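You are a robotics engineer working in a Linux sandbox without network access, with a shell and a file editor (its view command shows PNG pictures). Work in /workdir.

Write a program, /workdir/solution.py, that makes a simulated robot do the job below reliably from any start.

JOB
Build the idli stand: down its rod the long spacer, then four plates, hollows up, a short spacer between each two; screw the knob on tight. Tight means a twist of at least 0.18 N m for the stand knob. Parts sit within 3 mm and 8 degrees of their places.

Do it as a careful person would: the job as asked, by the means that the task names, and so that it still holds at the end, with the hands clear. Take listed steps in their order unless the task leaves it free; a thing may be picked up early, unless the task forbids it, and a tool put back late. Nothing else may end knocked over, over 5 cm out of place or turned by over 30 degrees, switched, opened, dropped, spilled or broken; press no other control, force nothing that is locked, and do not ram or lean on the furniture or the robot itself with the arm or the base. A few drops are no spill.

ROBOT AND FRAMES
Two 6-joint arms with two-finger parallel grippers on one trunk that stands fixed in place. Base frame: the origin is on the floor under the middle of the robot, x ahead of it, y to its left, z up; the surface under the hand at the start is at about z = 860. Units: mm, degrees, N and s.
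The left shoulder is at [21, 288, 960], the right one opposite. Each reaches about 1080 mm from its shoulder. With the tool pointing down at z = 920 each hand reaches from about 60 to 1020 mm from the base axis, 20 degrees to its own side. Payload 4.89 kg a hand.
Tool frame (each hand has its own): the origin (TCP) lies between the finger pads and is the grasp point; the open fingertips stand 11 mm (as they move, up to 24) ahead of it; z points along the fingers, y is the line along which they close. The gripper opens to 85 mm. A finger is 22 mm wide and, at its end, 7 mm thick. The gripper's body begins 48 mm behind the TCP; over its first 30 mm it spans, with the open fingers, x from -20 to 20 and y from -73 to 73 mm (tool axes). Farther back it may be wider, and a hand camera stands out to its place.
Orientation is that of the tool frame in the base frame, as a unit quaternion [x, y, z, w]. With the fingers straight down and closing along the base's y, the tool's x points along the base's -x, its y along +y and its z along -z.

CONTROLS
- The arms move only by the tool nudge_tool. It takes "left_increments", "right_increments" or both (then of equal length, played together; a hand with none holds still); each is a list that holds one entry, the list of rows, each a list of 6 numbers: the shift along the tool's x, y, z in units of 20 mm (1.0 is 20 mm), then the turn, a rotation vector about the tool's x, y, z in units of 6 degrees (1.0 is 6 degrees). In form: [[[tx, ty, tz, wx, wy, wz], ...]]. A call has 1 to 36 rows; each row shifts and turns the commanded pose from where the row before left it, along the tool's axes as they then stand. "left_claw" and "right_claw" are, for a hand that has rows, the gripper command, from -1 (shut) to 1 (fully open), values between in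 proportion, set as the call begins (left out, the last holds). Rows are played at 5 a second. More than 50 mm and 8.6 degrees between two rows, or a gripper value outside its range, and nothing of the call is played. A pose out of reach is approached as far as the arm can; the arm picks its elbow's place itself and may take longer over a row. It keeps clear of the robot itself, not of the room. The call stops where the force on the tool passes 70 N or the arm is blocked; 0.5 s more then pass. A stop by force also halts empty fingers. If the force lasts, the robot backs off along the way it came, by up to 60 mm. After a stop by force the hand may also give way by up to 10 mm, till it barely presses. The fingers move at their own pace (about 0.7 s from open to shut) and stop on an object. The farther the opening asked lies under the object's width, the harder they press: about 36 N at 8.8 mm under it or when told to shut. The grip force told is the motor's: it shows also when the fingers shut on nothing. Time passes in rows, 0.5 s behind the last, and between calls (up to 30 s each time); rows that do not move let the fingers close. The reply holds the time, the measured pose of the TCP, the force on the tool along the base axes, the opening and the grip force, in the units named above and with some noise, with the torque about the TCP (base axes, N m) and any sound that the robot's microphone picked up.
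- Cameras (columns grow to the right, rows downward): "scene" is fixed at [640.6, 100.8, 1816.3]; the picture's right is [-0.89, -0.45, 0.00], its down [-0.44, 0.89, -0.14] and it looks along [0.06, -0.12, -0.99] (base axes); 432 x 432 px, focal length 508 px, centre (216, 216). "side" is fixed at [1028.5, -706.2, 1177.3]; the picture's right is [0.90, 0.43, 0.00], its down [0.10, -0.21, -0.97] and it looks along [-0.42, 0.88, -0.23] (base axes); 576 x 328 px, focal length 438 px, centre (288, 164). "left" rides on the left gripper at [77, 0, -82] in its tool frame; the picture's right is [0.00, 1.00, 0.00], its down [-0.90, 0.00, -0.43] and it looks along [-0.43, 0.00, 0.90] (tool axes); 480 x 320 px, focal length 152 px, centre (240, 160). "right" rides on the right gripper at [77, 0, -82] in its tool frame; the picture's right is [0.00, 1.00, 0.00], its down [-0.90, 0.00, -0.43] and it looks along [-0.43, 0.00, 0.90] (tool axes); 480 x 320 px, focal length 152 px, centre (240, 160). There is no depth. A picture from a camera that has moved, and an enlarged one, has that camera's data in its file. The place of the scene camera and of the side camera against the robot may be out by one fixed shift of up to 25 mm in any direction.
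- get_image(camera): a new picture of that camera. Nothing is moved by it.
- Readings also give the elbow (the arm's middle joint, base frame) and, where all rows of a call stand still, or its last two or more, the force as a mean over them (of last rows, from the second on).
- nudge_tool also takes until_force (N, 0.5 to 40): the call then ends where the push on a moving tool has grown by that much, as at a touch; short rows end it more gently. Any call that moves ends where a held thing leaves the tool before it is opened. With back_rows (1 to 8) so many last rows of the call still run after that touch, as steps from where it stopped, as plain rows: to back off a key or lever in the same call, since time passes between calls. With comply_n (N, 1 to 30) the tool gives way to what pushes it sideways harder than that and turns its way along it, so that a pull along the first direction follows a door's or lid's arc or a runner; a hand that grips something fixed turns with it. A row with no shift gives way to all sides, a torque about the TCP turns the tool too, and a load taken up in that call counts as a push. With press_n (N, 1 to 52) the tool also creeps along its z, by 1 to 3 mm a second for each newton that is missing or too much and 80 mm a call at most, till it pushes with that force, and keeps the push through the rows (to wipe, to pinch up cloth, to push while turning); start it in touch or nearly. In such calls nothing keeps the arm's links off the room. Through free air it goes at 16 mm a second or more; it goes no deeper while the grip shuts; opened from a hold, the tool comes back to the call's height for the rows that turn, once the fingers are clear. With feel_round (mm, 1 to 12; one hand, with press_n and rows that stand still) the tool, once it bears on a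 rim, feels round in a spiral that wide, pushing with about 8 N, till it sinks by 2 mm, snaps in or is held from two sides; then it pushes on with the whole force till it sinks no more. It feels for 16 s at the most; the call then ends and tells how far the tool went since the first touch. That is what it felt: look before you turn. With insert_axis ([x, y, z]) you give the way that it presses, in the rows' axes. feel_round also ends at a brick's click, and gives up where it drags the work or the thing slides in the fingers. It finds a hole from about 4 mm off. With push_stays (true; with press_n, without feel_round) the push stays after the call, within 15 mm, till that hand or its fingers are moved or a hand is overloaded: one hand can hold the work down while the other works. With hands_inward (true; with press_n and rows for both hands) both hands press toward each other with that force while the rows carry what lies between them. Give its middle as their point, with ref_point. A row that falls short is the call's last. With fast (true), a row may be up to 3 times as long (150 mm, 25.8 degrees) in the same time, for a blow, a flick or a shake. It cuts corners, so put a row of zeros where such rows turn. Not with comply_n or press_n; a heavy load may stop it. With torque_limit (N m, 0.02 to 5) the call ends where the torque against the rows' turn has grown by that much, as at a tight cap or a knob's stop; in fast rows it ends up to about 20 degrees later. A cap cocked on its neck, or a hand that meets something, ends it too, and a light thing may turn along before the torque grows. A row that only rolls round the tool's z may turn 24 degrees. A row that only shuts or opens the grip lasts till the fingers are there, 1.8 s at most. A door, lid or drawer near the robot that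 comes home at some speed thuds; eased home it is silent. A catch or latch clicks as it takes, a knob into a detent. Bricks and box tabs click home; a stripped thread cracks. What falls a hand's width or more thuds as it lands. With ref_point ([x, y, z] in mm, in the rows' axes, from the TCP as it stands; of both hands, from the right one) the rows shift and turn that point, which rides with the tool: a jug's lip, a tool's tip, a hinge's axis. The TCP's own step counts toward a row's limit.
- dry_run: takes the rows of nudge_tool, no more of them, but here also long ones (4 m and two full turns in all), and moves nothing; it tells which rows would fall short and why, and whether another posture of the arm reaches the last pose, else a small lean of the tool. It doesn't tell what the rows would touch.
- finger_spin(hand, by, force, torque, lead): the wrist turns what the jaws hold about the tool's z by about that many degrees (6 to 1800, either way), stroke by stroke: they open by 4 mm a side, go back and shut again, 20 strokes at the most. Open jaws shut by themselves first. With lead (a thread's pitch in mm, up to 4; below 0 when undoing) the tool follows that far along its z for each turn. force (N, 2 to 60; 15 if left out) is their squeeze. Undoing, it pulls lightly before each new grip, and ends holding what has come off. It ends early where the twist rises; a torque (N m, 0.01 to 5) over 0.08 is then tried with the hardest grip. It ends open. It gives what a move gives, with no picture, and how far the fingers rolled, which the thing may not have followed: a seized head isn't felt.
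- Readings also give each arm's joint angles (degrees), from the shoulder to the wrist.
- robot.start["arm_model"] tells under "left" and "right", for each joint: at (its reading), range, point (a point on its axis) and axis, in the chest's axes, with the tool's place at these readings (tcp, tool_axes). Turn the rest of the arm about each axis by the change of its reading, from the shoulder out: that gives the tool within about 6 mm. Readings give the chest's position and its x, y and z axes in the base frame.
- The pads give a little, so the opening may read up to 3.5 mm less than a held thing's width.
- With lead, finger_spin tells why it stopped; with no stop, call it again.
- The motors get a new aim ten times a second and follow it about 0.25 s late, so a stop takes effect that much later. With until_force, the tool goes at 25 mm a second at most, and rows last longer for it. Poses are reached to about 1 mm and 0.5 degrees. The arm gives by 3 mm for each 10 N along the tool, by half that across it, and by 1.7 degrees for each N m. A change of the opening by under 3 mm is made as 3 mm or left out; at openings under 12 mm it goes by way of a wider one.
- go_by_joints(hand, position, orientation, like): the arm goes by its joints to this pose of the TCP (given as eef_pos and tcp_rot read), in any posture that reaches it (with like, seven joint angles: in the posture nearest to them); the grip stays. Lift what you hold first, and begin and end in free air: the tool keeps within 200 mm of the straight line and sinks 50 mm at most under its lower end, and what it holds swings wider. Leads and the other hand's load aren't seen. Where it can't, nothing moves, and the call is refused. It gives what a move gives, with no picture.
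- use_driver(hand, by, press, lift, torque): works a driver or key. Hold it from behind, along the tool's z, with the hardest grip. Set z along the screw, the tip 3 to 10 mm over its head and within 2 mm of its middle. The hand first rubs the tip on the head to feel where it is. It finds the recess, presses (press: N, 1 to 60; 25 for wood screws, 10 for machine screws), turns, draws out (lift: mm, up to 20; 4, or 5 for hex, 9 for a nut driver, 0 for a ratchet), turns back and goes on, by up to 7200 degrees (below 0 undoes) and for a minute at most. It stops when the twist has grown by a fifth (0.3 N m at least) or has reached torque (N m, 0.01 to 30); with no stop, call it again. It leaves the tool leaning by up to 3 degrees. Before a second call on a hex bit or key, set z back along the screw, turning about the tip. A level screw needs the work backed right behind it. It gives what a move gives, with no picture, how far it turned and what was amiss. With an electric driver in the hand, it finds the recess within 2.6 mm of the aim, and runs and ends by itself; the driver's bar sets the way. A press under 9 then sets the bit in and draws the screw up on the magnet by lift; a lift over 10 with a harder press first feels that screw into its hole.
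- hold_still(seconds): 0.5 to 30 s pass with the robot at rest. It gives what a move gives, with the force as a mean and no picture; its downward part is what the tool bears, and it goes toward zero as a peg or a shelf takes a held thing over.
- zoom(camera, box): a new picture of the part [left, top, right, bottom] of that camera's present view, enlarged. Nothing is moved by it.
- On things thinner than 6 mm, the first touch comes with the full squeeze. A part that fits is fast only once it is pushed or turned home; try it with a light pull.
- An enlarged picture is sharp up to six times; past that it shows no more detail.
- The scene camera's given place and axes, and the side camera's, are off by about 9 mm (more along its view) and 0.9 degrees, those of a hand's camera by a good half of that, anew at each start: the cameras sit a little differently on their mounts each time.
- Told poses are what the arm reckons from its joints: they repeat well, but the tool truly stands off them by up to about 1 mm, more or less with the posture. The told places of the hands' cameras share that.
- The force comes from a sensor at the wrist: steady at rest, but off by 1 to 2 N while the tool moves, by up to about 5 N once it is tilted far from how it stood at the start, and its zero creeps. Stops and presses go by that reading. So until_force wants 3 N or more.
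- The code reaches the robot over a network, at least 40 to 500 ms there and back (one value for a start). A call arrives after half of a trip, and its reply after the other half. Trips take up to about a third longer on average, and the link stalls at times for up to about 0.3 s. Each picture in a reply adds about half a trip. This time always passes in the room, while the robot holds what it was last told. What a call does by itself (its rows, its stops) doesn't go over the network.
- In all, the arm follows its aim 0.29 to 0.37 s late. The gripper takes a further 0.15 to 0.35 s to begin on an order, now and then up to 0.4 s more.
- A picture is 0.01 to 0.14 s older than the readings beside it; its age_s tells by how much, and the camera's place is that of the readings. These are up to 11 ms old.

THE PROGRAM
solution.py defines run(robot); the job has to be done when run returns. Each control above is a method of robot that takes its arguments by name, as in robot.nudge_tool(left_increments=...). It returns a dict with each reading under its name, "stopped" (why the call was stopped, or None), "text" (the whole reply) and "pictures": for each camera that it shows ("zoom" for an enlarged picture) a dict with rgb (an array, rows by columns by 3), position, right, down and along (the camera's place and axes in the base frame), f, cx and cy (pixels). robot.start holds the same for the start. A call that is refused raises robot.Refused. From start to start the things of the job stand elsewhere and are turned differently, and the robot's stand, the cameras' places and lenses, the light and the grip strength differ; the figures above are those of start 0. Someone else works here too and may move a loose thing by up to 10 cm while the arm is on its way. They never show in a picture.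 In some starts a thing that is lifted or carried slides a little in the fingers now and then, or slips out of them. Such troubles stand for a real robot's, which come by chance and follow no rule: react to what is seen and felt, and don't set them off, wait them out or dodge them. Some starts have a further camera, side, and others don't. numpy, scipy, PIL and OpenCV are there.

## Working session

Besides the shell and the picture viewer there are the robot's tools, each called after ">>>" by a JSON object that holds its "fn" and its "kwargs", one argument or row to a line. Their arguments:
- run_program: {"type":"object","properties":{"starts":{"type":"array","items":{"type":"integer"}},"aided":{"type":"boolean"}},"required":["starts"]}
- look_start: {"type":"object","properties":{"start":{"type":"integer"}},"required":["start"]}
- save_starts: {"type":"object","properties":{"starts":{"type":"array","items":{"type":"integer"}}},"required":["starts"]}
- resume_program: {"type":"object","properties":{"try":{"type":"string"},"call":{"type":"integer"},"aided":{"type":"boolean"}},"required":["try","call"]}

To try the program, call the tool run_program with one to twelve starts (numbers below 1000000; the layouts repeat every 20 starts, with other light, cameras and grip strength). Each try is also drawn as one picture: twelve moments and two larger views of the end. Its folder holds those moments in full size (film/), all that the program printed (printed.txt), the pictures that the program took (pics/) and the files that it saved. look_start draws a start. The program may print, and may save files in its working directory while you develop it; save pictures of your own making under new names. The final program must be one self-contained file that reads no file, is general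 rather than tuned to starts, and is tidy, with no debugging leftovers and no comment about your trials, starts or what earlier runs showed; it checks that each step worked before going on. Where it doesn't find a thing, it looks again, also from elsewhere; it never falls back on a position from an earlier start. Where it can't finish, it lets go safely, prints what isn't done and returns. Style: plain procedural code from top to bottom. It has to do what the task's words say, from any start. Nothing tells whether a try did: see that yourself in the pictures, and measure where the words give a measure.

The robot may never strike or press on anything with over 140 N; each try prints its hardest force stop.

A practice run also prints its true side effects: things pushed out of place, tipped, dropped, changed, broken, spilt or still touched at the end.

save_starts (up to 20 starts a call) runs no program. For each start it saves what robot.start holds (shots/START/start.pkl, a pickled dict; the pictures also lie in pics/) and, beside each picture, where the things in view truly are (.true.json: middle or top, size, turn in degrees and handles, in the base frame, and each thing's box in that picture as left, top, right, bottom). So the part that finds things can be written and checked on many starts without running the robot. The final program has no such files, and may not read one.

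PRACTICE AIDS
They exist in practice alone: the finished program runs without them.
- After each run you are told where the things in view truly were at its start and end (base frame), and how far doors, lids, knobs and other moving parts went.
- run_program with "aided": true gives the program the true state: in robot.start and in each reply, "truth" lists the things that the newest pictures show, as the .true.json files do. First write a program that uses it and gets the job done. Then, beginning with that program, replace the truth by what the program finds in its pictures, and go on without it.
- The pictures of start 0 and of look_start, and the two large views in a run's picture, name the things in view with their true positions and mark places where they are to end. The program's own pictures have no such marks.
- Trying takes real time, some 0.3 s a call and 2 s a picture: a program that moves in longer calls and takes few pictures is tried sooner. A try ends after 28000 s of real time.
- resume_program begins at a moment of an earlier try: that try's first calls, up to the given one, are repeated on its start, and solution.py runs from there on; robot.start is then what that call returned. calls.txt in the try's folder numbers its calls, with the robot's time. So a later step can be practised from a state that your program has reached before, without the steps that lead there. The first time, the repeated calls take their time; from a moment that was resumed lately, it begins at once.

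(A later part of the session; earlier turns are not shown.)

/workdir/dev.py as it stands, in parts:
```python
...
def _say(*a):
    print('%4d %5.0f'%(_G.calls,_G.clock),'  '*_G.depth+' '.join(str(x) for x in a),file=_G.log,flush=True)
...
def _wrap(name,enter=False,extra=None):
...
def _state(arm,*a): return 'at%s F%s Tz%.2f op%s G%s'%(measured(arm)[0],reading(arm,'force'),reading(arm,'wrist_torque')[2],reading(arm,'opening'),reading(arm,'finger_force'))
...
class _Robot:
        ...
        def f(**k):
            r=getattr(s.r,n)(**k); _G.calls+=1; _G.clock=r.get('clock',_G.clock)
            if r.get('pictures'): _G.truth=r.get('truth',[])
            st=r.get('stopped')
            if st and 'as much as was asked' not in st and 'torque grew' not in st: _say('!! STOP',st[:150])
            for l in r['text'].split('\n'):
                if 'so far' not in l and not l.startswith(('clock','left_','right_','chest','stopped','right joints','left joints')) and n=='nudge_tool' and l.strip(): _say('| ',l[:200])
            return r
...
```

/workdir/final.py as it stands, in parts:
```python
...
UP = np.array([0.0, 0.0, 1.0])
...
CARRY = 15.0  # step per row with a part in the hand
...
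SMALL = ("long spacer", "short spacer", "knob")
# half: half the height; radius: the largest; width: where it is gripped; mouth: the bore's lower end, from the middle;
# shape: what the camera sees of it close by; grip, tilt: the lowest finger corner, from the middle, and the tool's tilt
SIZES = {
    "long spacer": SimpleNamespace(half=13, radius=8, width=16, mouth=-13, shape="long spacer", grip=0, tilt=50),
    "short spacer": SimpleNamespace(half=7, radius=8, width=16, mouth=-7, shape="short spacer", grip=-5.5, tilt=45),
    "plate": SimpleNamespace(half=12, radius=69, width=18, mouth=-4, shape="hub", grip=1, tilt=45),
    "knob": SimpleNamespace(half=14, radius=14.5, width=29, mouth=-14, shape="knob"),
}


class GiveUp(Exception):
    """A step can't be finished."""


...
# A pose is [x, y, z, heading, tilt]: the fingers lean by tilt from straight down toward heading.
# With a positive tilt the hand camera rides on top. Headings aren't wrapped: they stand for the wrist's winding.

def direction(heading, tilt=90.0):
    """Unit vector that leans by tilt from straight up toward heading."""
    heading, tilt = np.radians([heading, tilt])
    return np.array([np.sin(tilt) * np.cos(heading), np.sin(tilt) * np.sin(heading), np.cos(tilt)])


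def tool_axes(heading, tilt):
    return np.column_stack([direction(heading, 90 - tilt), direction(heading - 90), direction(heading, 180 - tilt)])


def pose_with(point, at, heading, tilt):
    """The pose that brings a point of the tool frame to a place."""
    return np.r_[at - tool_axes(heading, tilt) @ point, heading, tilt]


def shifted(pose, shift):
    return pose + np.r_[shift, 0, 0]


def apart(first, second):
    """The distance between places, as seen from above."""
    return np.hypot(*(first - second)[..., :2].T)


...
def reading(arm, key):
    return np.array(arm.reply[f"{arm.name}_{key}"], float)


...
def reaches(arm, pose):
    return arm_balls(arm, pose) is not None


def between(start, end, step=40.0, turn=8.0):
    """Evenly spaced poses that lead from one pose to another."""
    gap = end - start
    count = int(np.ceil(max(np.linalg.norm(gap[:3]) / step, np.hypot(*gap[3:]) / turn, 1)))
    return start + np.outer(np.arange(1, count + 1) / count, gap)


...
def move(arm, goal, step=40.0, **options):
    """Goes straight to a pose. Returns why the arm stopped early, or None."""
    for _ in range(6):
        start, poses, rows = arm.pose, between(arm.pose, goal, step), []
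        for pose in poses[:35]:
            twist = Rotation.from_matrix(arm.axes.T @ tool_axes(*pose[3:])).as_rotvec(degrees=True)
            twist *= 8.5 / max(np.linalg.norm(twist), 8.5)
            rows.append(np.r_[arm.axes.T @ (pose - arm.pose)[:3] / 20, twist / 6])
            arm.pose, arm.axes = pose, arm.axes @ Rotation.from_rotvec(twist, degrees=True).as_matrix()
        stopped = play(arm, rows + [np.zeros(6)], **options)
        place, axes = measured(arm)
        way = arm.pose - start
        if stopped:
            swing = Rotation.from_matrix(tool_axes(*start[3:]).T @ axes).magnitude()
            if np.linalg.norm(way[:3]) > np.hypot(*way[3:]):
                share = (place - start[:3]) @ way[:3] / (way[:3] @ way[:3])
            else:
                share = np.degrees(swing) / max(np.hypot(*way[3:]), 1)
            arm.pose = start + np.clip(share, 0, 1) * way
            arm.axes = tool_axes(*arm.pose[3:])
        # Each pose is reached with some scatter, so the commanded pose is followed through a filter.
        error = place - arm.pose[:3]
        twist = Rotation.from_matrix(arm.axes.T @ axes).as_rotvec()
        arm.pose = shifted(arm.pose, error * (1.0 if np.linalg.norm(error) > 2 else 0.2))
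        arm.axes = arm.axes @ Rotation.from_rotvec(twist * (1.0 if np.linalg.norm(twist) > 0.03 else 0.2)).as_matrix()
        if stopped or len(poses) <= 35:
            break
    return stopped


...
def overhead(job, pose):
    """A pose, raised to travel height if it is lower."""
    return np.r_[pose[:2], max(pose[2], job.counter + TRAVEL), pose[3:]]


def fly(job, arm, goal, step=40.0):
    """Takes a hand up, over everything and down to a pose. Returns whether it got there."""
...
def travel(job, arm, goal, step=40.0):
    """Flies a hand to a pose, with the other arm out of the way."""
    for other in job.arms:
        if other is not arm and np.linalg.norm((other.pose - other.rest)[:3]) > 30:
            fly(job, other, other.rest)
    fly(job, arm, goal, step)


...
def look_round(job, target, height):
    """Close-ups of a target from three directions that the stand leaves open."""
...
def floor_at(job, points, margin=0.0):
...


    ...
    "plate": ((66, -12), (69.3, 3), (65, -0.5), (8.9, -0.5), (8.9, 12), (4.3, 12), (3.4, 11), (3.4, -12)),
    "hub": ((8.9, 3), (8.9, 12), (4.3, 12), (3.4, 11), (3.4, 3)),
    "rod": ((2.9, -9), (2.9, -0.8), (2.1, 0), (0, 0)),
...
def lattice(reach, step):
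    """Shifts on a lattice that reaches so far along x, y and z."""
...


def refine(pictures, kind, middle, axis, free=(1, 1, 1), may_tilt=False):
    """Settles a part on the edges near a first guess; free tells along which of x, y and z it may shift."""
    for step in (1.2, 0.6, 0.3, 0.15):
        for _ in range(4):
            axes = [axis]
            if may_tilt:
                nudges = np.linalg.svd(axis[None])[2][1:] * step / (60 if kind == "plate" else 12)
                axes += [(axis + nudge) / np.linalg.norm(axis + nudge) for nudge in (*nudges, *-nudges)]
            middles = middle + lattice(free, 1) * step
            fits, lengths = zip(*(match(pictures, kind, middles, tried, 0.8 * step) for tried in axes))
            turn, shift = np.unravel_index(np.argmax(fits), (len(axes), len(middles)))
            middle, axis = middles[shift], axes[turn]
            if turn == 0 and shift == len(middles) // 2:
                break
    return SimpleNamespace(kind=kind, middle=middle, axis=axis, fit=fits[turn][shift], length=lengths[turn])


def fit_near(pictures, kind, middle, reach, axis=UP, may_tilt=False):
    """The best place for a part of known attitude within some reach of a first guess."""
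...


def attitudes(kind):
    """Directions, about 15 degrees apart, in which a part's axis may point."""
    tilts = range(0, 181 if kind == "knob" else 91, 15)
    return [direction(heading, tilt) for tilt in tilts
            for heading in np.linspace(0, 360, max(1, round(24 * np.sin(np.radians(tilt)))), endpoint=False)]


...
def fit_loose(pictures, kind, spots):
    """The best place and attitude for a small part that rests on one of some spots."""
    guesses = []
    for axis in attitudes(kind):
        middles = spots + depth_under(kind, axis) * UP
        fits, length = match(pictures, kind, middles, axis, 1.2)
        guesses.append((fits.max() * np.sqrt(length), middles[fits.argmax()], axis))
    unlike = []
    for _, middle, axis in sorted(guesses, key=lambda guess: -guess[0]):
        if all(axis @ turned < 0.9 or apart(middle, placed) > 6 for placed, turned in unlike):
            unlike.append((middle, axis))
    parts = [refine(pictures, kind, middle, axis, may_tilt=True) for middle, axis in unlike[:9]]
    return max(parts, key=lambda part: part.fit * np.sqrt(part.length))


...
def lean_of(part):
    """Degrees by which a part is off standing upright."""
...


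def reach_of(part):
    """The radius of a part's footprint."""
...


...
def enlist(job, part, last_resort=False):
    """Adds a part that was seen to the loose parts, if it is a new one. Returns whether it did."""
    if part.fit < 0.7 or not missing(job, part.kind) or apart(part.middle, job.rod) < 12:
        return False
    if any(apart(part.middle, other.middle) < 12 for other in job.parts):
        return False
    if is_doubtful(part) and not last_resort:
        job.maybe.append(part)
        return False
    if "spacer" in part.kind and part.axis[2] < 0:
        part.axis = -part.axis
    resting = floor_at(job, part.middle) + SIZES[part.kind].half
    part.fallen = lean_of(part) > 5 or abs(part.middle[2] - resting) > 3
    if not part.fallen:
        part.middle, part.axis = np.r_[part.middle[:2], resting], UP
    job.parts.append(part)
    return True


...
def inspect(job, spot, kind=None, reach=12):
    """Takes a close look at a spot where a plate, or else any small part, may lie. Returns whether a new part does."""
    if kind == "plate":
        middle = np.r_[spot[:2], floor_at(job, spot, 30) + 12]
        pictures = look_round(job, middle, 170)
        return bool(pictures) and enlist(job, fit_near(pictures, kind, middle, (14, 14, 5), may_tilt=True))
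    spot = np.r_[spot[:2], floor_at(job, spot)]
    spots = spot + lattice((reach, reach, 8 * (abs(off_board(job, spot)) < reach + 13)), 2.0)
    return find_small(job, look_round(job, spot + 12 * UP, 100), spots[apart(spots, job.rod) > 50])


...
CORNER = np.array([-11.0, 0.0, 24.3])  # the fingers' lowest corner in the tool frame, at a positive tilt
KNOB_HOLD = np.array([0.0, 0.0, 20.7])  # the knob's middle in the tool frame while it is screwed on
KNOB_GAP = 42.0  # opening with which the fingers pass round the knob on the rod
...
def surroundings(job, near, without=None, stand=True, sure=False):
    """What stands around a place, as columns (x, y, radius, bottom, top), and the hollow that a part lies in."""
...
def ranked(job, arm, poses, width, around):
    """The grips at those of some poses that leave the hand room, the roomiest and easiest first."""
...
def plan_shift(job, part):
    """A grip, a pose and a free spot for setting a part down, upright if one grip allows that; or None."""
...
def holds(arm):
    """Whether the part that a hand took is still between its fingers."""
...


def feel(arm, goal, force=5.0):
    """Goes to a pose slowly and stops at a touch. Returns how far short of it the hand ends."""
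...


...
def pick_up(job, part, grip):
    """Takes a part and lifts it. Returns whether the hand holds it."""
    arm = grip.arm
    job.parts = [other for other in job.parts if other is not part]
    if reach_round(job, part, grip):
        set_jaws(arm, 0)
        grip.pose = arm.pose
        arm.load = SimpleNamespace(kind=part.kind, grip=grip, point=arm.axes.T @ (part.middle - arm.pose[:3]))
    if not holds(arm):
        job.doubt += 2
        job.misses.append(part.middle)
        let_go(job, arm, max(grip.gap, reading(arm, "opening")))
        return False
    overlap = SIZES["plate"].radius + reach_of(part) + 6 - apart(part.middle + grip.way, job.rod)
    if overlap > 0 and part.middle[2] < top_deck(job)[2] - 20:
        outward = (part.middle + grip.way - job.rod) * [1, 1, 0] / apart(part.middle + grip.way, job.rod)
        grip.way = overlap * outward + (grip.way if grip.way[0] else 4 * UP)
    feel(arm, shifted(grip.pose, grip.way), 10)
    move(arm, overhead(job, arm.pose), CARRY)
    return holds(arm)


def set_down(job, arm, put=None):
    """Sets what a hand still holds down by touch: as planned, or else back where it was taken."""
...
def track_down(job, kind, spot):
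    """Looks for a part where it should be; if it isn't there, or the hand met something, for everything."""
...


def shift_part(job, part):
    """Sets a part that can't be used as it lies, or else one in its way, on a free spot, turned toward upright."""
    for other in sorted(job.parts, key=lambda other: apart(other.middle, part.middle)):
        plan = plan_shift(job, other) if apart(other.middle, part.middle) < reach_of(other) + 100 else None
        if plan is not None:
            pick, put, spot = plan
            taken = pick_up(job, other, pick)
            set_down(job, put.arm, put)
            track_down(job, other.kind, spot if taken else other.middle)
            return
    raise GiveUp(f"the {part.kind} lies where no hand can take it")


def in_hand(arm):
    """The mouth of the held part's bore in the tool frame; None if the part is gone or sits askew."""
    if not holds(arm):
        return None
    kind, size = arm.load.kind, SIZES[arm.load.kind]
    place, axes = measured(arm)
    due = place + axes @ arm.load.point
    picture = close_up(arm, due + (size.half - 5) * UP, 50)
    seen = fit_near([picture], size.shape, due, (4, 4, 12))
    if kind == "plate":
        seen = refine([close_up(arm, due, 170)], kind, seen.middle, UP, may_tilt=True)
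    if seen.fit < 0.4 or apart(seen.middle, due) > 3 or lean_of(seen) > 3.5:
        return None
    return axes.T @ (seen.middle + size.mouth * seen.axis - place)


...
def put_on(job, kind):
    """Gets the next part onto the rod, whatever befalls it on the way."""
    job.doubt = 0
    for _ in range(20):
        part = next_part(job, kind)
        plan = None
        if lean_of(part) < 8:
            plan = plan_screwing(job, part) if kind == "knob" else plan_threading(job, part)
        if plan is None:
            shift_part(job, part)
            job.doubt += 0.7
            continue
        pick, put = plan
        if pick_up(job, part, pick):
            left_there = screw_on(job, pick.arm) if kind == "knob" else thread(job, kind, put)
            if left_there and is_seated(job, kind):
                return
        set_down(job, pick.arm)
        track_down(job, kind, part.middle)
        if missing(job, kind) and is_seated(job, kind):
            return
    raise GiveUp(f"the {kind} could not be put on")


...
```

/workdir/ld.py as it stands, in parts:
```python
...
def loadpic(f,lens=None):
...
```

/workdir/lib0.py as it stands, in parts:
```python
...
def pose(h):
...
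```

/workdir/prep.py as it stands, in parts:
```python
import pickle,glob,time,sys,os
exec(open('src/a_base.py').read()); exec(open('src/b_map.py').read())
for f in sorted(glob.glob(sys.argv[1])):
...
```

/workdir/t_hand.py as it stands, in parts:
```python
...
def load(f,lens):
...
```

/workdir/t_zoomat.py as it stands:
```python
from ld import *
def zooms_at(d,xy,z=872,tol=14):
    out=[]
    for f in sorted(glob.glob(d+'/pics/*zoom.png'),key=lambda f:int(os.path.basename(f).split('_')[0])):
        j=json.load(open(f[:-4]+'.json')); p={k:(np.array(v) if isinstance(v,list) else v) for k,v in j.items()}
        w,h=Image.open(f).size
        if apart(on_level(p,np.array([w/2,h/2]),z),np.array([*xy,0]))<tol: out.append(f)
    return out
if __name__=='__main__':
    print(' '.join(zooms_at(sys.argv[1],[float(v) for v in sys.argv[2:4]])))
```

```bash
cd /workdir && cp -r src src_v5 && python3 - <<'E'
def sub(f,a,b,n=1):
    t=open(f).read(); assert t.count(a)==n,(f,a,t.count(a)); open(f,'w').write(t.replace(a,b))
A='src/a_base.py'
sub(A,'''# With a positive tilt the hand camera rides on top. Headings aren't wrapped: they stand for the wrist's winding.
''','''# With a positive tilt the hand camera rides on top. Headings aren't wrapped: they stand for the wrist's winding.
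# A sixth number, if there is one, banks the fingers to the left of the heading, so that one comes under the other.
''')
sub(A,'''def tool_axes(heading, tilt):
    return np.column_stack([direction(heading, 90 - tilt), direction(heading - 90), direction(heading, 180 - tilt)])


def pose_with(point, at, heading, tilt):
    """The pose that brings a point of the tool frame to a place."""
    return np.r_[at - tool_axes(heading, tilt) @ point, heading, tilt]


def shifted(pose, shift):
    return pose + np.r_[shift, 0, 0]
''','''def tool_axes(heading, tilt, bank=0.0):
    axes = np.column_stack([direction(heading, 90 - tilt), direction(heading - 90), direction(heading, 180 - tilt)])
    return axes @ Rotation.from_euler("x", bank, degrees=True).as_matrix() if bank else axes


def pose_with(point, at, *angles):
    """The pose with some angles that brings a point of the tool frame to a place."""
    return np.r_[at - tool_axes(*angles) @ point, angles]


def shifted(pose, shift):
    return np.r_[pose[:3] + shift, pose[3:]]
''')
sub(A,'np.hypot(*gap[3:])','np.linalg.norm(gap[3:])')
sub(A,'np.hypot(*way[3:])','np.linalg.norm(way[3:])',2)
C='src/c_fit.py'
sub(C,'''    "hub": (''','''    "upturned plate": ((66, -12), (69.3, -3), (66, 1.5), (8.9, 1.5), (8.9, 4), (4.3, 4), (3.4, 3), (3.4, -12)),
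    "hub": (''')
D='src/d_find.py'
sub(D,'''        return bool(pictures) and enlist(job, fit_near(pictures, kind, middle, (14, 14, 5), may_tilt=True))
''','''        return bool(pictures) and enlist(job, fit_plate(pictures, middle))
''')
open(C,'a').write('''

def fit_plate(pictures, middle):
    """The best place and attitude for a plate that lies near a first guess, either side up."""
    upright, upturned = (fit_near(pictures, shape, middle, (24, 24, 5), may_tilt=True)
                         for shape in ("plate", "upturned plate"))
    upturned.kind, upturned.axis = "plate", -upturned.axis
    return max(upright, upturned, key=lambda part: part.fit)
''')
open('src/e_plan.py','a').write('''

def inward_of(pose):
    """The level direction in which the fingers of a banked pose point."""
    return direction(pose[3] + 90 * np.sign(pose[5]))


def plan_turning(job, part):
    """Two banked grips just off an upturned plate's rim, to scoop it up and to lay it down again; or None."""
    around, plans = surroundings(job, part.middle, part), []
    for arm in job.arms:
        sides = []
        for side in (-1, 1):
            poses = [pose_with(LOWER_TIP * [1, side, 1], part.middle - 90 * direction(heading + 90 * side),
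                               heading, 0, 60 * side) for heading in arm.side * np.arange(0, 400, 15)]
            sides.append(ranked(job, arm, poses, 72, around))
        plans += [*product(*sides), *product(*sides[::-1])]
    for pick, put in sorted(plans, key=lambda plan: -2 * plan[0].score - plan[1].score):
        route = [pick.pose, *(np.r_[part.middle + 165 * UP, grip.pose[3:5], 0] for grip in (pick, put)), put.pose]
        if all(reaches(pick.arm, pose) for start, end in zip(route, route[1:]) for pose in between(start, end)):
            return pick, put
    return None
''')
sub('src/e_plan.py','''KNOB_HOLD = np''','''LOWER_TIP = np.array([0.0, 49.5, 11.0])  # the lowest corner of the wide open fingers, at a positive bank
KNOB_HOLD = np''')
F='src/f_act.py'
sub(F,'''def shift_part(job, part):
    """Sets a part that can't be used as it lies, or else one in its way, on a free spot, turned toward upright."""
    for other in sorted(job.parts, key=lambda other: apart(other.middle, part.middle)):
        plan = plan_shift(job, other) if apart(other.middle, part.middle) < reach_of(other) + 100 else None
        if plan is not None:
''','''def turn_over(job, part, pick, put):
    """Scoops an upturned plate up by its rim, swings it through the vertical and lays it down on its other side."""
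    arm = pick.arm
    job.parts = [other for other in job.parts if other is not part]
    travel(job, arm, overhead(job, pick.pose)[:5])
    set_jaws(arm, 85)
    arm.pose = np.r_[arm.pose, 0]
    move(arm, overhead(job, pick.pose))
    job.blocked = feel(arm, shifted(pick.pose, -15 * UP), 4) > 8
    if not job.blocked:
        feel(arm, shifted(arm.pose, 33 * inward_of(pick.pose) + UP), 10)
        set_jaws(arm, 0)
        move(arm, np.r_[part.middle + 120 * UP - 45 * inward_of(pick.pose), pick.pose[3:]], 6)
        for grip in (pick, put):
            move(arm, np.r_[part.middle + 165 * UP, grip.pose[3:5], 0], 6)
        laid = np.r_[part.middle + 30 * UP - 80 * inward_of(put.pose), put.pose[3:5], 0.85 * put.pose[5]]
        move(arm, shifted(laid, 80 * UP), 6)
        feel(arm, laid, 8)
        set_jaws(arm, 30)
        feel(arm, shifted(arm.pose, -30 * arm.axes[:, 2]), 10)
    move(arm, overhead(job, arm.pose))
    move(arm, np.r_[arm.pose[:5], 0])
    arm.pose = arm.pose[:5]


def shift_part(job, part):
    """Sets a part that can't be used as it lies, or else one in its way, on a free spot, turned toward upright."""
    for other in sorted(job.parts, key=lambda other: apart(other.middle, part.middle)):
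        upturned = other.kind == "plate" and lean_of(other) > 90
        near = apart(other.middle, part.middle) < reach_of(other) + 100
        plan = (plan_turning if upturned else plan_shift)(job, other) if near else None
        if plan is not None and upturned:
            turn_over(job, other, *plan)
            track_down(job, other.kind, other.middle)
            return
        if plan is not None:
''')
E
cat >> dev.py <<'E'
_wrap('plan_turning'); _wrap('turn_over',True); _wrap('fit_plate')
E
sh build.sh; cat > hook_flip.txt <<'E'

_set_jaws,_move=set_jaws,move
def _snap(arm):
    if len(arm.pose)==6:
        arm.robot.get_image(camera=arm.name); _say('   snap',_state(arm))
def set_jaws(arm,o):
    r=_set_jaws(arm,o); _snap(arm); return r
def move(arm,*a,**k):
    r=_move(arm,*a,**k); _snap(arm); return r
_thread=thread
def thread(job,kind,put):
    raise GiveUp('test over')
E
(cat final.py dev.py resume_hook.txt hook_flip.txt; echo "_SKIP=7") > solution.py; python3 -c "import ast;ast.parse(open('solution.py').read())"; grep -n "fly(job, arm, arm.rest)" -B3 src/f_act.py | tail -5
```

```text
1353 final.py
309-        print(f"Not finished: {trouble}. Still to be put on: {', '.join(ORDER[len(job.done):]) or 'nothing'}.")
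310-    for arm in job.arms:
311-        set_down(job, arm)
312:        fly(job, arm, arm.rest)
```

>>> {"fn": "resume_program", "kwargs": {
  "try": "028_start210",
  "call": 722
}}

```text
start 210: the program ran to its end; ended at 2399 s after 413 calls; force stops 0; side effects: none; picture: runs/029_start210/film.png
truly, at the start (base frame, mm): long spacer middle [625.0, 60.0, 881.0], turned -90.0 degrees; idli plate middle [600.0, 325.0, 880.0], turned -90.0 degrees; short spacer middle [565.0, 0.0, 875.0], turned -90.0 degrees; idli plate middle [750.0, 325.0, 880.0], turned -65.0 degrees; short spacer middle [565.0, -60.0, 875.0], turned -90.0 degrees; idli plate middle [750.0, 150.0, 880.0], turned -40.0 degrees; short spacer middle [546.0, 72.0, 875.0], turned -67.0 degrees; idli plate middle [750.0, -25.0, 880.0], turned -15.0 degrees; stand knob middle [510.0, -2.0, 874.0], turned 44.0 degrees; idli stand foot middle [600.0, 150.0, 944.0], turned -90.0 degrees; blue parts board middle [675.0, 150.0, 864.0], turned -90.0 degrees; coconut half middle [590.0, -290.0, 885.0], turned -90.0 degrees; peanut meal bowl middle [550.0, -390.0, 879.0], turned -90.0 degrees; coconut scraper crank middle [810.0, -227.0, 970.0], turned to 0.0 degrees (shut 0.0, open 360.0); rolling pin middle [700.0, 485.0, 879.0], turned -90.0 degrees
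truly, at the end (base frame, mm): long spacer middle [600.0, 150.0, 893.0], turned 91.0 degrees; idli plate middle [599.0, 150.0, 940.0], turned -124.0 degrees; short spacer middle [600.0, 150.0, 959.0], turned 141.0 degrees; idli plate middle [326.0, 702.0, 872.0], turned -127.0 degrees; short spacer middle [600.0, 150.0, 989.0], turned -87.0 degrees; idli plate middle [600.0, 150.0, 910.0], turned -65.0 degrees; short spacer middle [600.0, 151.0, 929.0], turned 124.0 degrees; idli plate middle [600.0, 150.0, 970.0], turned 25.0 degrees; stand knob middle [504.0, 63.0, 874.0], turned -54.0 degrees; peanut meal bowl middle [550.0, -390.0, 879.0], turned -90.0 degrees; spice box lid middle [650.0, -580.0, 932.0], turned -90.0 degrees; coconut half middle [590.0, -290.0, 885.0], turned -90.0 degrees; round spice box middle [650.0, -580.0, 888.0], turned -90.0 degrees; rolling pin middle [700.0, 485.0, 879.0], turned -90.0 degrees; round rolling board middle [635.0, 650.0, 877.0], turned -90.0 degrees
truly, parts that move: coconut scraper crank turns from 0 (shut) to 360 (open) degrees: 0 at the start, 0 to 0 on the way, 0 at the end; lime press lever turns from 0 (shut) to 100 (open) degrees: 100 at the start, 100 to 100 on the way, 100 at the end; coffee mill crank turns from 0 (shut) to 360 (open) degrees: 0 at the start, 0 to 0 on the way, 0 at the end; puri press lid turns from 0 (shut) to 100 (open) degrees: 100 at the start, 100 to 100 on the way, 100 at the end; second top prep drawer slides from 0 (shut) to 290 (open) mm: 0 at the start, 0 to 0 on the way, 0 at the end
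Not finished: test over. Still to be put on: plate, knob.
cpu 42
```

```bash
cd /workdir && d=runs/029_start210; awk '/plan_turning/{f=1} f' $d/log.txt | cut -c1-190 | sed 's/  */ /g' | grep -v fit_near | sed -n 1,60p; ls $d/pics | grep -E "left.png|right.png" | sort -n | tr '\n' ' '
```

```text
 160 1880 - plan_turning plate@[345.4 671. 870.9] lean180.0 fit1.82 = (<left [ 382.8 606.2 919.3 -150. 0. -60. ] way[ 0. 0. 35.] w72 g85 sc38>,<left [ 273.2 690.4 919.3 -105. 
 160 1880 > turn_over plate@[345.4 671. 870.9] lean180.0 fit1.82 <left [ 382.8 606.2 919.3 -150. 0. -60. ] way[ 0. 0. 35.] w72 g85 sc38> <left [ 273.2 690.4 919.3 -105. 0
 164 1894 snap at[ 382.6 606.5 1084. ] F[0. 0.1 0.6] Tz0.04 op85.2 G0.1
 167 1904 snap at[383.2 605.6 909. ] F[-0.5 0.7 1.5] Tz0.07 op85.2 G0.1
 167 1904 - feel [ 382.8 606.2 904.3 -150. 0. -60. ] = 4.70 at[383.2 605.6 909. ] F[-0.5 0.7 1.5] Tz0.07 op85.2 G0.1 
 169 1906 snap at[366.5 634.5 910. ] F[ 0.2 -0.7 0.4] Tz0.02 op85.2 G0.1
 169 1906 - feel [ 366.4 634.7 910. -150. 0. -60. ] = 0.04 at[366.5 634.5 910. ] F[ 0.2 -0.7 0.4] Tz0.02 op85.2 G0.1 
 171 1910 snap at[366.6 634.4 910.1] F[ 0.7 -0.3 0.5] Tz0.09 op7.2 G28.4
 172 1912 !! STOP stopped in row 9 (left hand): the held thing left the tool; the commanded pose is now the measured one
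 173 1912 snap at[367.7 632.6 960.8] F[-0.1 -0.3 0.7] Tz0.01 op0.0 G22.9
 175 1916 snap at[ 345.8 671. 1036.1] F[-0.6 0.2 0.6] Tz0.04 op0.0 G22.9
 177 1919 snap at[ 345.9 670.9 1035.9] F[-0.7 0.2 1.9] Tz0.06 op0.0 G23.0
 179 1924 snap at[268.8 692.1 982. ] F[-2.5 -0.9 2.3] Tz0.26 op0.0 G22.9
 181 1928 snap at[268.6 691.9 900.1] F[-3.1 -0.9 2.3] Tz0.29 op0.0 G22.9
 181 1928 - feel [ 268.2 691.7 900.9 -105. 0. 51. ] = 0.19 at[268.6 691.9 900.1] F[-3.1 -0.9 2.3] Tz0.29 op0.0 G22.9 
 183 1931 snap at[268.7 692. 900.6] F[-1.4 -1.5 3.8] Tz0.30 op29.6 G0.0
 185 1933 snap at[245.5 697.7 918.9] F[-2. -1.7 1.7] Tz0.33 op30.0 G0.1
 185 1933 - feel [ 245.7 697.8 919.6 -105. 0. 51. ] = 0.15 at[245.5 697.7 918.9] F[-2. -1.7 1.7] Tz0.33 op30.0 G0.1 
 187 1936 snap at[ 246. 697.4 1084.4] F[-2.5 -1.2 2. ] Tz0.30 op30.0 G0.1
 189 1938 snap at[ 246.4 697.4 1084.3] F[-1. 0.9 1.3] Tz0.05 op30.0 G0.1
 189 1938 < turn_over = None 
 189 1938 > track_down plate [345.4 671. 870.9]
 189 1938 > inspect [345.4 671. 870.9] plate
 195 1950 - fit_plate [345.4 671. 871.6] = plate@[366.3 691.1 873.6] lean174.9 fit0.18 
 195 1950 - enlist plate@[366.3 691.1 873.6] lean174.9 fit0.18 = False 
 195 1950 < inspect = False 
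 195 1950 > take_stock 
 224 1987 - trace_board [..] = True (array([675., 151.]), array([261., 150.])) 
 224 1987 - trace_front [..] = None 245.0 
 231 1999 > inspect [504.6 62.7 873.6] knob
 237 2012 - fit_loose long spacer = long spacer@[504.3 61.5 874.9] lean90.0 fit0.62 
 237 2012 - fit_loose short spacer = short spacer@[498.9 58.5 875.2] lean90.0 fit0.57 
 237 2012 - fit_loose knob = knob@[504.9 62.6 872.9] lean2.6 fit1.12 
 237 2012 - enlist knob@[504.9 62.6 873.6] lean0.0 fit1.12 = True 
 237 2012 < inspect = True 3s
 237 2012 > inspect [ 593. -306. 882.6] plate
 244 2030 - fit_plate [ 593. -306. 871.6] = plate@[ 597.9 -285.7 877.2] lean1.2 fit0.28 
 244 2030 - enlist plate@[ 597.9 -285.7 877.2] lean1.2 fit0.28 = False 
 244 2030 < inspect = False 
 244 2030 > inspect [ 801. -282. 882.6] plate
 250 2043 - fit_plate [ 801. -282. 871.6] = plate@[ 819.6 -285.9 874.3] lean174.3 fit0.35 
 250 2043 - enlist plate@[ 819.6 -285.9 874.3] lean174.3 fit0.35 = False 
 250 2043 < inspect = False 
 250 2043 > inspect [583. 594. 882.6] plate
 257 2060 - fit_plate [583. 594. 871.6] = plate@[606.2 604.4 879.3] lean165.3 fit0.18 
 257 2060 - enlist plate@[606.2 604.4 879.3] lean165.3 fit0.18 = False 
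 257 2060 < inspect = False 
 257 2060 > inspect [409. 750. 882.6] plate
 263 2072 - fit_plate [409. 750. 871.6] = plate@[392.6 741.1 875.4] lean171.5 fit0.15 
 263 2072 - enlist plate@[392.6 741.1 875.4] lean171.5 fit0.15 = False 
 263 2072 < inspect = False 
 263 2072 > inspect [953. 104. 882.6] plate
 271 2096 - fit_plate [953. 104. 871.6] = plate@[977.8 100.2 875.6] lean177.1 fit0.16 
 271 2096 - enlist plate@[977.8 100.2 875.6] lean177.1 fit0.16 = False 
 271 2096 < inspect = False 
 271 2096 > inspect [953. 316. 882.6] plate
 279 2117 - fit_plate [953. 316. 871.6] = plate@[974.2 332.7 869. ] lean179.3 fit0.21 
 279 2117 - enlist plate@[974.2 332.7 869. ] lean179.3 fit0.21 = False 
 279 2117 < inspect = False 
 279 2117 > inspect [727. 648. 882.6] plate
786_left.png 787_right.png 789_left.png 792_right.png 795_left.png 797_left.png 799_left.png 801_left.png 803_left.png 805_left.png 807_left.png 810_right.png 812_right.png 814_right.png 816_right.png 818_right.png 821_right.png 823_right.png 854_left.png 856_left.png 858_left.png 860_left.png 862_left.png 864_left.png 866_left.png 869_right.png 871_right.png 873_right.png 876_right.png 878_right.png 880_right.png 882_right.png 954_left.png 957_left.png 959_left.png 961_left.png 964_left.png 966_left.png 968_left.png 970_left.png 972_left.png 974_left.png 976_left.png 978_left.png 980_left.png 988_left.png 990_left.png 992_left.png 994_left.png 996_left.png 998_left.png 1000_left.png 1003_right.png 1005_right.png 1007_right.png 1009_right.png 1011_right.png 1013_right.png 1015_right.png 1106_left.png 1108_left.png 1110_left.png 1112_left.png 1114_left.png 1116_left.png 1118_left.png 1121_right.png 1123_right.png 1125_right.png 1127_right.png 1129_right.png 1131_right.png 1133_right.png 1157_left.png 1160_left.png 1162_left.png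 1164_left.png 1166_left.png 1168_left.png 1170_left.png 1172_left.png 1174_left.png 1176_left.png 1178_left.png 1180_left.png 1182_left.png 
```

```bash
cd /workdir && d=runs/029_start210; awk '/plan_turning/{f++} f>1' $d/log.txt | cut -c1-190 | sed 's/  */ /g' | grep -vE "fit_near|inspect|enlist" | sed -n 1,32p; python3 - <<'E'
import cv2,numpy as np
fs=[957,959,961,964,966,968,1160,1162,1164,1166,1168,1170,1172,1174,1176,1178]
ims=[]
for k in fs:
    im=cv2.imread('/workdir/runs/029_start210/pics/%d_left.png'%k)[60:300,80:400].copy(); cv2.putText(im,str(k),(3,14),0,0.5,(0,255,255),1); ims.append(im)
cv2.imwrite('/workdir/v/m.png',np.vstack([np.hstack(ims[i:i+4]) for i in range(0,16,4)]))
E
```

```text
 359 2278 - plan_turning plate@[323.4 708. 870.2] lean175.6 fit0.94 = (<left [248.6 708. 918.6 -90. 0. 60. ] way[ 0. 0. 35.] w72 g85 sc40>,<left [ 360.7 643.2 918.6 -150. 0.
 359 2278 > turn_over plate@[323.4 708. 870.2] lean175.6 fit0.94 <left [248.6 708. 918.6 -90. 0. 60. ] way[ 0. 0. 35.] w72 g85 sc40> <left [ 360.7 643.2 918.6 -150. 0. -6
 363 2290 snap at[ 249. 708.1 1084.6] F[-2.8 -0.7 2.3] Tz0.19 op85.2 G0.0
 366 2300 snap at[248.6 708. 905.1] F[-2.9 -1.1 3. ] Tz0.25 op85.2 G0.2
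 366 2300 - feel [248.6 708. 903.6 -90. 0. 60. ] = 0.30 at[248.6 708. 905.1] F[-2.9 -1.1 3. ] Tz0.25 op85.2 G0.2 
 368 2302 snap at[264.2 707.5 905.4] F[-5. -0.8 3.2] Tz0.18 op85.2 G0.5
 368 2302 - feel [281.6 708. 904.9 -90. 0. 60. ] = 17.36 at[264.2 707.5 905.4] F[-5. -0.8 3.2] Tz0.18 op85.2 G0.5 
 370 2305 snap at[264.5 707.4 905.9] F[-2.8 -1.4 2.3] Tz0.27 op8.0 G28.7
 372 2309 snap at[278.4 707.6 991.3] F[-3.2 -1.1 1.3] Tz0.22 op6.8 G28.9
 374 2312 snap at[ 323.5 707.7 1036.4] F[-0.9 1.2 0.6] Tz0.05 op6.8 G28.9
 376 2315 snap at[ 323.7 708. 1035.6] F[-1.4 1.1 0.2] Tz0.06 op6.8 G28.8
 378 2320 snap at[364.1 638.5 980.8] F[-0.4 1.2 0.2] Tz0.08 op6.8 G28.8
 380 2324 snap at[364.1 638.4 899.9] F[-0.3 0.8 2.9] Tz0.07 op6.8 G28.5
 380 2324 - feel [ 363.4 638.7 900.2 -150. 0. -51. ] = 0.18 at[364.1 638.4 899.9] F[-0.3 0.8 2.9] Tz0.07 op6.8 G28.5 
 382 2327 snap at[364. 638.3 899.6] F[-0.7 1.3 0.7] Tz0.05 op30.0 G0.1
 384 2330 snap at[375.4 618.4 918.8] F[ 0.4 1.2 -0.2] Tz0.13 op30.0 G0.0
 384 2330 - feel [ 375.1 618.4 919. -150. 0. -51. ] = 0.07 at[375.4 618.4 918.8] F[ 0.4 1.2 -0.2] Tz0.13 op30.0 G0.0 
 386 2332 snap at[ 375.6 618. 1084. ] F[0.2 0.8 0. ] Tz0.10 op30.0 G0.1
 388 2335 snap at[ 375.5 618.2 1084.1] F[-0.4 1.4 1.2] Tz0.06 op30.0 G0.0
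 388 2335 < turn_over = None 
 388 2335 > track_down plate [323.4 708. 870.2]
 394 2347 - fit_plate [323.4 708. 871.6] = plate@[326.2 702.7 871.8] lean0.3 fit1.60 
 394 2347 < track_down = None 
 394 2347 < shift_part = None 
 394 2347 - next_part plate = plate@[326.2 702.7 871.6] lean0.0 fit1.60 
 394 2347 - plan_threading plate@[326.2 702.7 871.6] lean0.0 fit1.60 = (<left [ 330.9 694.6 897.6 -240. 45. ] way[ 0. 0. 35.] w18 g31 sc37>,<left [ 596.9 159.1 1025.6 -70. 45. ] 
 394 2347 > pick_up plate@[326.2 702.7 871.6] lean0.0 fit1.60 <left [ 330.9 694.6 897.6 -240. 45. ] way[ 0. 0. 35.] w18 g31 sc37>
 394 2347 > reach_round plate@[326.2 702.7 871.6] lean0.0 fit1.60 <left [ 330.9 694.6 897.6 -240. 45. ] way[ 0. 0. 35.] w18 g31 sc37>
 397 2363 - feel [ 330.9 694.6 932.6 -240. 45. ] = 2.50 at[332.3 694. 930.6] F[0.5 1.1 1.2] Tz0.17 op42.8 G0.1 
 401 2369 - feel [ 330.8 694.9 897.6 -240. 45. ] = 0.10 at[330.7 694.8 898.1] F[0.6 0.5 1.6] Tz0.14 op30.8 G0.0 
 401 2369 < reach_round = True 
 403 2375 - feel [ 330.7 694.8 932.7 -240. 45. ] = 0.21 at[329.8 694.6 932.3] F[ 0.5 1.2 -0.4] Tz0.15 op16.8 G29.1 
```

View /workdir/v/m.png

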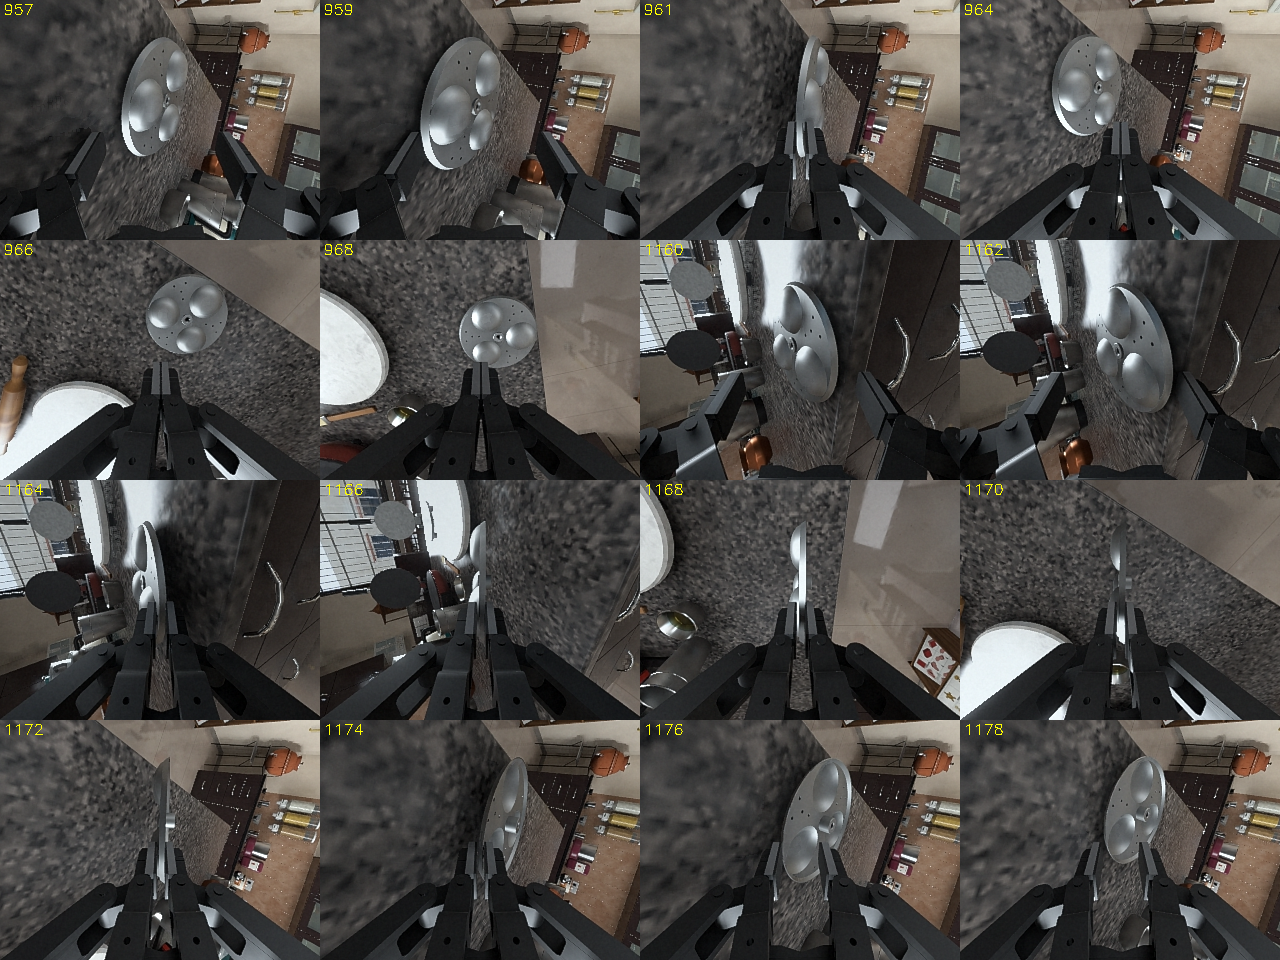

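```bash
cd /workdir && python3 - <<'E'
def sub(f,a,b,n=1):
    t=open(f).read(); assert t.count(a)==n,(f,a,t.count(a)); open(f,'w').write(t.replace(a,b))
C='src/c_fit.py'
sub(C,'(60 if kind == "plate" else 12)','(60 if "plate" in kind else 12)')
sub(C,'''    """Directions, about 15 degrees apart, in which a part's axis may point."""
    tilts = range(0, 181 if kind == "knob" else 91, 15)
    return [direction(heading, tilt) for tilt in tilts
            for heading in np.linspace(0, 360, max(1, round(24 * np.sin(np.radians(tilt)))), endpoint=False)]
''','''    """Evenly spread directions in which a loose part's axis may point."""
    step, last = (6, 18) if "plate" in kind else (15, 180 if kind == "knob" else 90)
    return [direction(heading, tilt) for tilt in range(0, last + 1, step)
            for heading in np.linspace(0, 360, max(1, round(360 / step * np.sin(np.radians(tilt)))), endpoint=False)]
''')
sub(C,'for a small part that rests','for a part that rests')
sub(C,'''def fit_plate(pictures, middle):
    """The best place and attitude for a plate that lies near a first guess, either side up."""
    upright, upturned = (fit_near(pictures, shape, middle, (24, 24, 5), may_tilt=True)
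                         for shape in ("plate", "upturned plate"))
''','''def fit_plate(pictures, spot):
    """The best place and attitude for a plate that lies near a spot of the counter, either side up."""
    spots = spot + lattice((44, 44, 4), 2.0) * [1, 1, 2]
    upright, upturned = (fit_loose(pictures, shape, spots) for shape in ("plate", "upturned plate"))
''')
D='src/d_find.py'
sub(D,'''        middle = np.r_[spot[:2], floor_at(job, spot, 30) + 12]
        pictures = look_round(job, middle, 170)
        return bool(pictures) and enlist(job, fit_plate(pictures, middle))
''','''        spot = np.r_[spot[:2], job.counter]
        pictures = look_round(job, spot + 18 * UP, 190)
        return bool(pictures) and enlist(job, fit_plate(pictures, spot))
''')
sub(D,'''    part.fallen = lean_of(part) > 5 or abs(part.middle[2] - resting) > 3
''','''    part.fallen = lean_of(part) > min(SIZES[part.kind].askew, 5) or abs(part.middle[2] - resting) > 3
''')
A='src/a_base.py'
t=open(A).read(); i=t.index('# half: half'); j=t.index('class GiveUp')
t=t[:i]+'''# half: half the height; radius: the largest; width: where it is gripped; mouth: the bore's lower end, from the middle;
# shape: what the camera sees of it close by; askew: the lean from which on it has to be set upright first;
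# grip, tilt: the height of the lowest finger corner, from the middle, and the tool's tilt
SPACER = dict(radius=8, width=16, askew=8)
SIZES = {
    "long spacer": SimpleNamespace(half=13, mouth=-13, shape="long spacer", grip=0, tilt=50, **SPACER),
    "short spacer": SimpleNamespace(half=7, mouth=-7, shape="short spacer", grip=-5.5, tilt=45, **SPACER),
    "plate": SimpleNamespace(half=12, radius=69, width=18, mouth=-4, shape="hub", askew=3, grip=1, tilt=45),
    "knob": SimpleNamespace(half=14, radius=14.5, width=29, mouth=-14, shape="knob", askew=8),
}


'''+t[j:]
open(A,'w').write(t)
F='src/f_act.py'
sub(F,'if lean_of(part) < 8:','if lean_of(part) < SIZES[kind].askew:')
sub(F,'''            shift_part(job, part)
            job.doubt += 0.7
            continue
''','''            shift_part(job, part)
            job.doubt += 0.7
            continue
''')
sub(F,'''        set_down(job, pick.arm)
        track_down(job, kind, part.middle)
''','''        job.doubt += 0.7
        set_down(job, pick.arm)
        track_down(job, kind, part.middle)
''')
sub(F,'job.doubt += 2\n','job.doubt += 1.3\n')
t=open(F).read(); i=t.index('def turn_over'); j=t.index('def in_hand')
t=t[:i]+'''def turn_over(job, part, pick, put):
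    """Scoops an upturned plate up by its rim, swings it through the vertical and lays it down on its other side."""
    arm = pick.arm
    job.parts = [other for other in job.parts if other is not part]
    travel(job, arm, overhead(job, pick.pose)[:5])
    set_jaws(arm, 85)
    arm.pose = np.r_[arm.pose, 0]
    move(arm, overhead(job, pick.pose))
    job.blocked = feel(arm, shifted(pick.pose, -13 * UP), 4) > 6
    if not job.blocked:
        feel(arm, shifted(arm.pose, 29 * inward_of(pick.pose) + UP), 10)
        set_jaws(arm, 0)
        for pose in swing_over(part, pick, put):
            if reading(arm, "opening") > 3:
                feel(arm, pose, 10)
        set_jaws(arm, 30)
        feel(arm, shifted(arm.pose, -30 * arm.axes[:, 2]), 10)
    move(arm, overhead(job, arm.pose))
    move(arm, np.r_[arm.pose[:5], 0])
    arm.pose = arm.pose[:5]


def shift_part(job, part):
    """Deals with a part that can't be used as it lies, or else with one in its way:
    an upturned plate is turned over, any other part is set on a free spot, turned toward upright."""
    for other in sorted(job.parts, key=lambda other: apart(other.middle, part.middle)):
        if apart(other.middle, part.middle) > reach_of(other) + 100:
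            continue
        if other.kind == "plate" and lean_of(other) > 90:
            if plan := plan_turning(job, other):
                turn_over(job, other, *plan)
                return track_down(job, other.kind, other.middle)
        elif plan := plan_shift(job, other):
            pick, put, spot = plan
            taken = pick_up(job, other, pick)
            set_down(job, put.arm, put)
            return track_down(job, other.kind, spot if taken else other.middle)
    raise GiveUp(f"the {part.kind} lies where no hand can take it")


'''+t[j:]
open(F,'w').write(t)
E_='src/e_plan.py'
t=open(E_).read(); i=t.index('def plan_turning')
t=t[:i]+'''def swing_over(part, pick, put):
    """The poses that take a plate, held by its rim, from one banked grip through the vertical to the other."""
    laid = np.r_[part.middle + 30 * UP - 80 * inward_of(put.pose), put.pose[3:5], 0.85 * put.pose[5]]
    return [np.r_[part.middle + 120 * UP - 45 * inward_of(pick.pose), pick.pose[3:]],
            *(np.r_[part.middle + 165 * UP, grip.pose[3:5], 0] for grip in (pick, put)), shifted(laid, 80 * UP), laid]


def plan_turning(job, part):
    """Two banked grips just off an upturned plate's rim, to scoop it up and to lay it down again; or None.
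    Scooping pushes the plate along a little, so it is best done away from the counter's edge."""
    around, plans = surroundings(job, part.middle, part), []
    for arm in job.arms:
        sides = []
        for side in (-1, 1):
            poses = [pose_with(LOWER_TIP * [1, side, 1], part.middle - 90 * direction(heading + 90 * side),
                               heading, 0, 60 * side) for heading in arm.side * np.arange(0, 400, 15)]
            sides.append(ranked(job, arm, poses, 72, around))
        plans += [*product(*sides), *product(*sides[::-1])]
    for pick, put in sorted(plans, key=lambda plan: -2 * plan[0].score - plan[1].score - 9 * inward_of(plan[0].pose)[0]):
        route = [pick.pose, *swing_over(part, pick, put)]
        if all(reaches(pick.arm, pose) for start, end in zip(route, route[1:]) for pose in between(start, end)):
            return pick, put
    return None
'''
open(E_,'w').write(t)
E
sh build.sh; awk 'length>120' final.py
cat > t_up3.py <<'E'
from t_zoomat import *
for d,xy,arm in (('runs/028_start210',(346,672),'left'),('runs/029_start210',(345,671),'left'),('runs/028_start210',(600,325),'left'),('runs/028_start213',(750,-175),'right'),('runs/028_start217',(803,331),'left')):
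    t=open(d+'/log.txt').read(); lens={n:eval(l) for n,l,c in re.findall(r'calibrate (\w+) = None (\[.*\]) ([\d.]+)',t)}
    fs=[f for f in zooms_at(d,xy,876,12) if json.load(open(f[:-4]+'.json'))['f']<800]
    k=[int(os.path.basename(f).split('_')[0]) for f in fs]
    tr=[fs[i:i+3] for i in range(len(fs)-2) if k[i+2]-k[i]<8][:3]
    for T in tr:
        P=[loadpic(f,lens[arm]) for f in T]; t0=time.process_time()
        p=fit_plate(P,np.array([*xy,859.7])); print(d[5:],T[0][-13:],p.middle,'%.1f %.2f %.1fs'%(lean_of(p),p.fit,time.process_time()-t0))
E
python3 t_up3.py
```

```text
1360 final.py
    for pick, put in sorted(plans, key=lambda plan: -2 * plan[0].score - plan[1].score - 9 * inward_of(plan[0].pose)[0]):
028_start210 /966_zoom.png [345.55 671.7  870.05] 179.9 1.67 11.6s
028_start210 1008_zoom.png [345.4  671.55 870.05] 179.9 1.60 11.5s
028_start210 1035_zoom.png [348.15 675.7  869.9 ] 179.7 1.61 12.0s
029_start210 /982_zoom.png [320.55 710.85 870.35] 179.7 1.75 12.7s
028_start210 /055_zoom.png [600.75 325.75 880.3 ] 0.3 1.78 12.9s
028_start210 /253_zoom.png [600.6 325.6 880.3] 0.5 1.65 11.6s
028_start210 /456_zoom.png [600.75 325.45 880.3 ] 0.2 1.90 11.9s
```

```bash
cd /workdir && python3 - <<'E'
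def sub(f,a,b,n=1):
    t=open(f).read(); assert t.count(a)==n,(f,a,t.count(a)); open(f,'w').write(t.replace(a,b))
sub('src/c_fit.py','''    spots = spot + lattice((44, 44, 4), 2.0) * [1, 1, 2]
''','''    level = fit_near(pictures, "plate", spot + 16 * UP, (14, 14, 5), may_tilt=True)
    if level.fit > 1.35:
        return level
    spots = spot + lattice((44, 44, 4), 2.0) * [1, 1, 2]
''')
sub('src/c_fit.py','return max(upright, upturned, key','return max(level, upright, upturned, key')
sub('src/e_plan.py','''    for pick, put in sorted(plans, key=lambda plan: -2 * plan[0].score - plan[1].score - 9 * inward_of(plan[0].pose)[0]):
''','''    plans.sort(key=lambda plan: -2 * plan[0].score - 9 * inward_of(plan[0].pose)[0] - plan[1].score)
    for pick, put in plans:
''')
E
cat > hook_fuzz.txt <<'E'

_sight=sight_rod
def sight_rod(job,arm,poses):
    if not hasattr(job,'fuzz'):
        job.fuzz=np.random.default_rng(int(abs(arm.lens).sum()*1e4)); job.drops=list(job.fuzz.choice(_WHICH,_NDROP,replace=False))
    if len(job.done) in job.drops:
        job.drops.remove(len(job.done))
        route=np.vstack([between(arm.pose,poses[0],10),between(poses[0],poses[1],10),between(poses[1],np.r_[job.rod[:2]-25*direction(poses[1][3])[:2],poses[1][2:]],10)])
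        route=[p for p in route if reaches(arm,p)]
        fly(job,arm,route[job.fuzz.integers(len(route))],CARRY)
        if holds(arm):
            _say('!! FUZZ drop',arm.load.kind,arm.pose); set_jaws(arm,45); set_jaws(arm,0)
            _say('!! FUZZ after',_state(arm))
        if not holds(arm): return False
    return _sight(job,arm,poses)
E
sh build.sh; awk 'length>120' final.py; (cat final.py dev.py hook_fuzz.txt; echo "_WHICH=[1,3,5,7];_NDROP=2") > solution.py; python3 -c "import ast;ast.parse(open('solution.py').read())"
```

```text
1364 final.py
```

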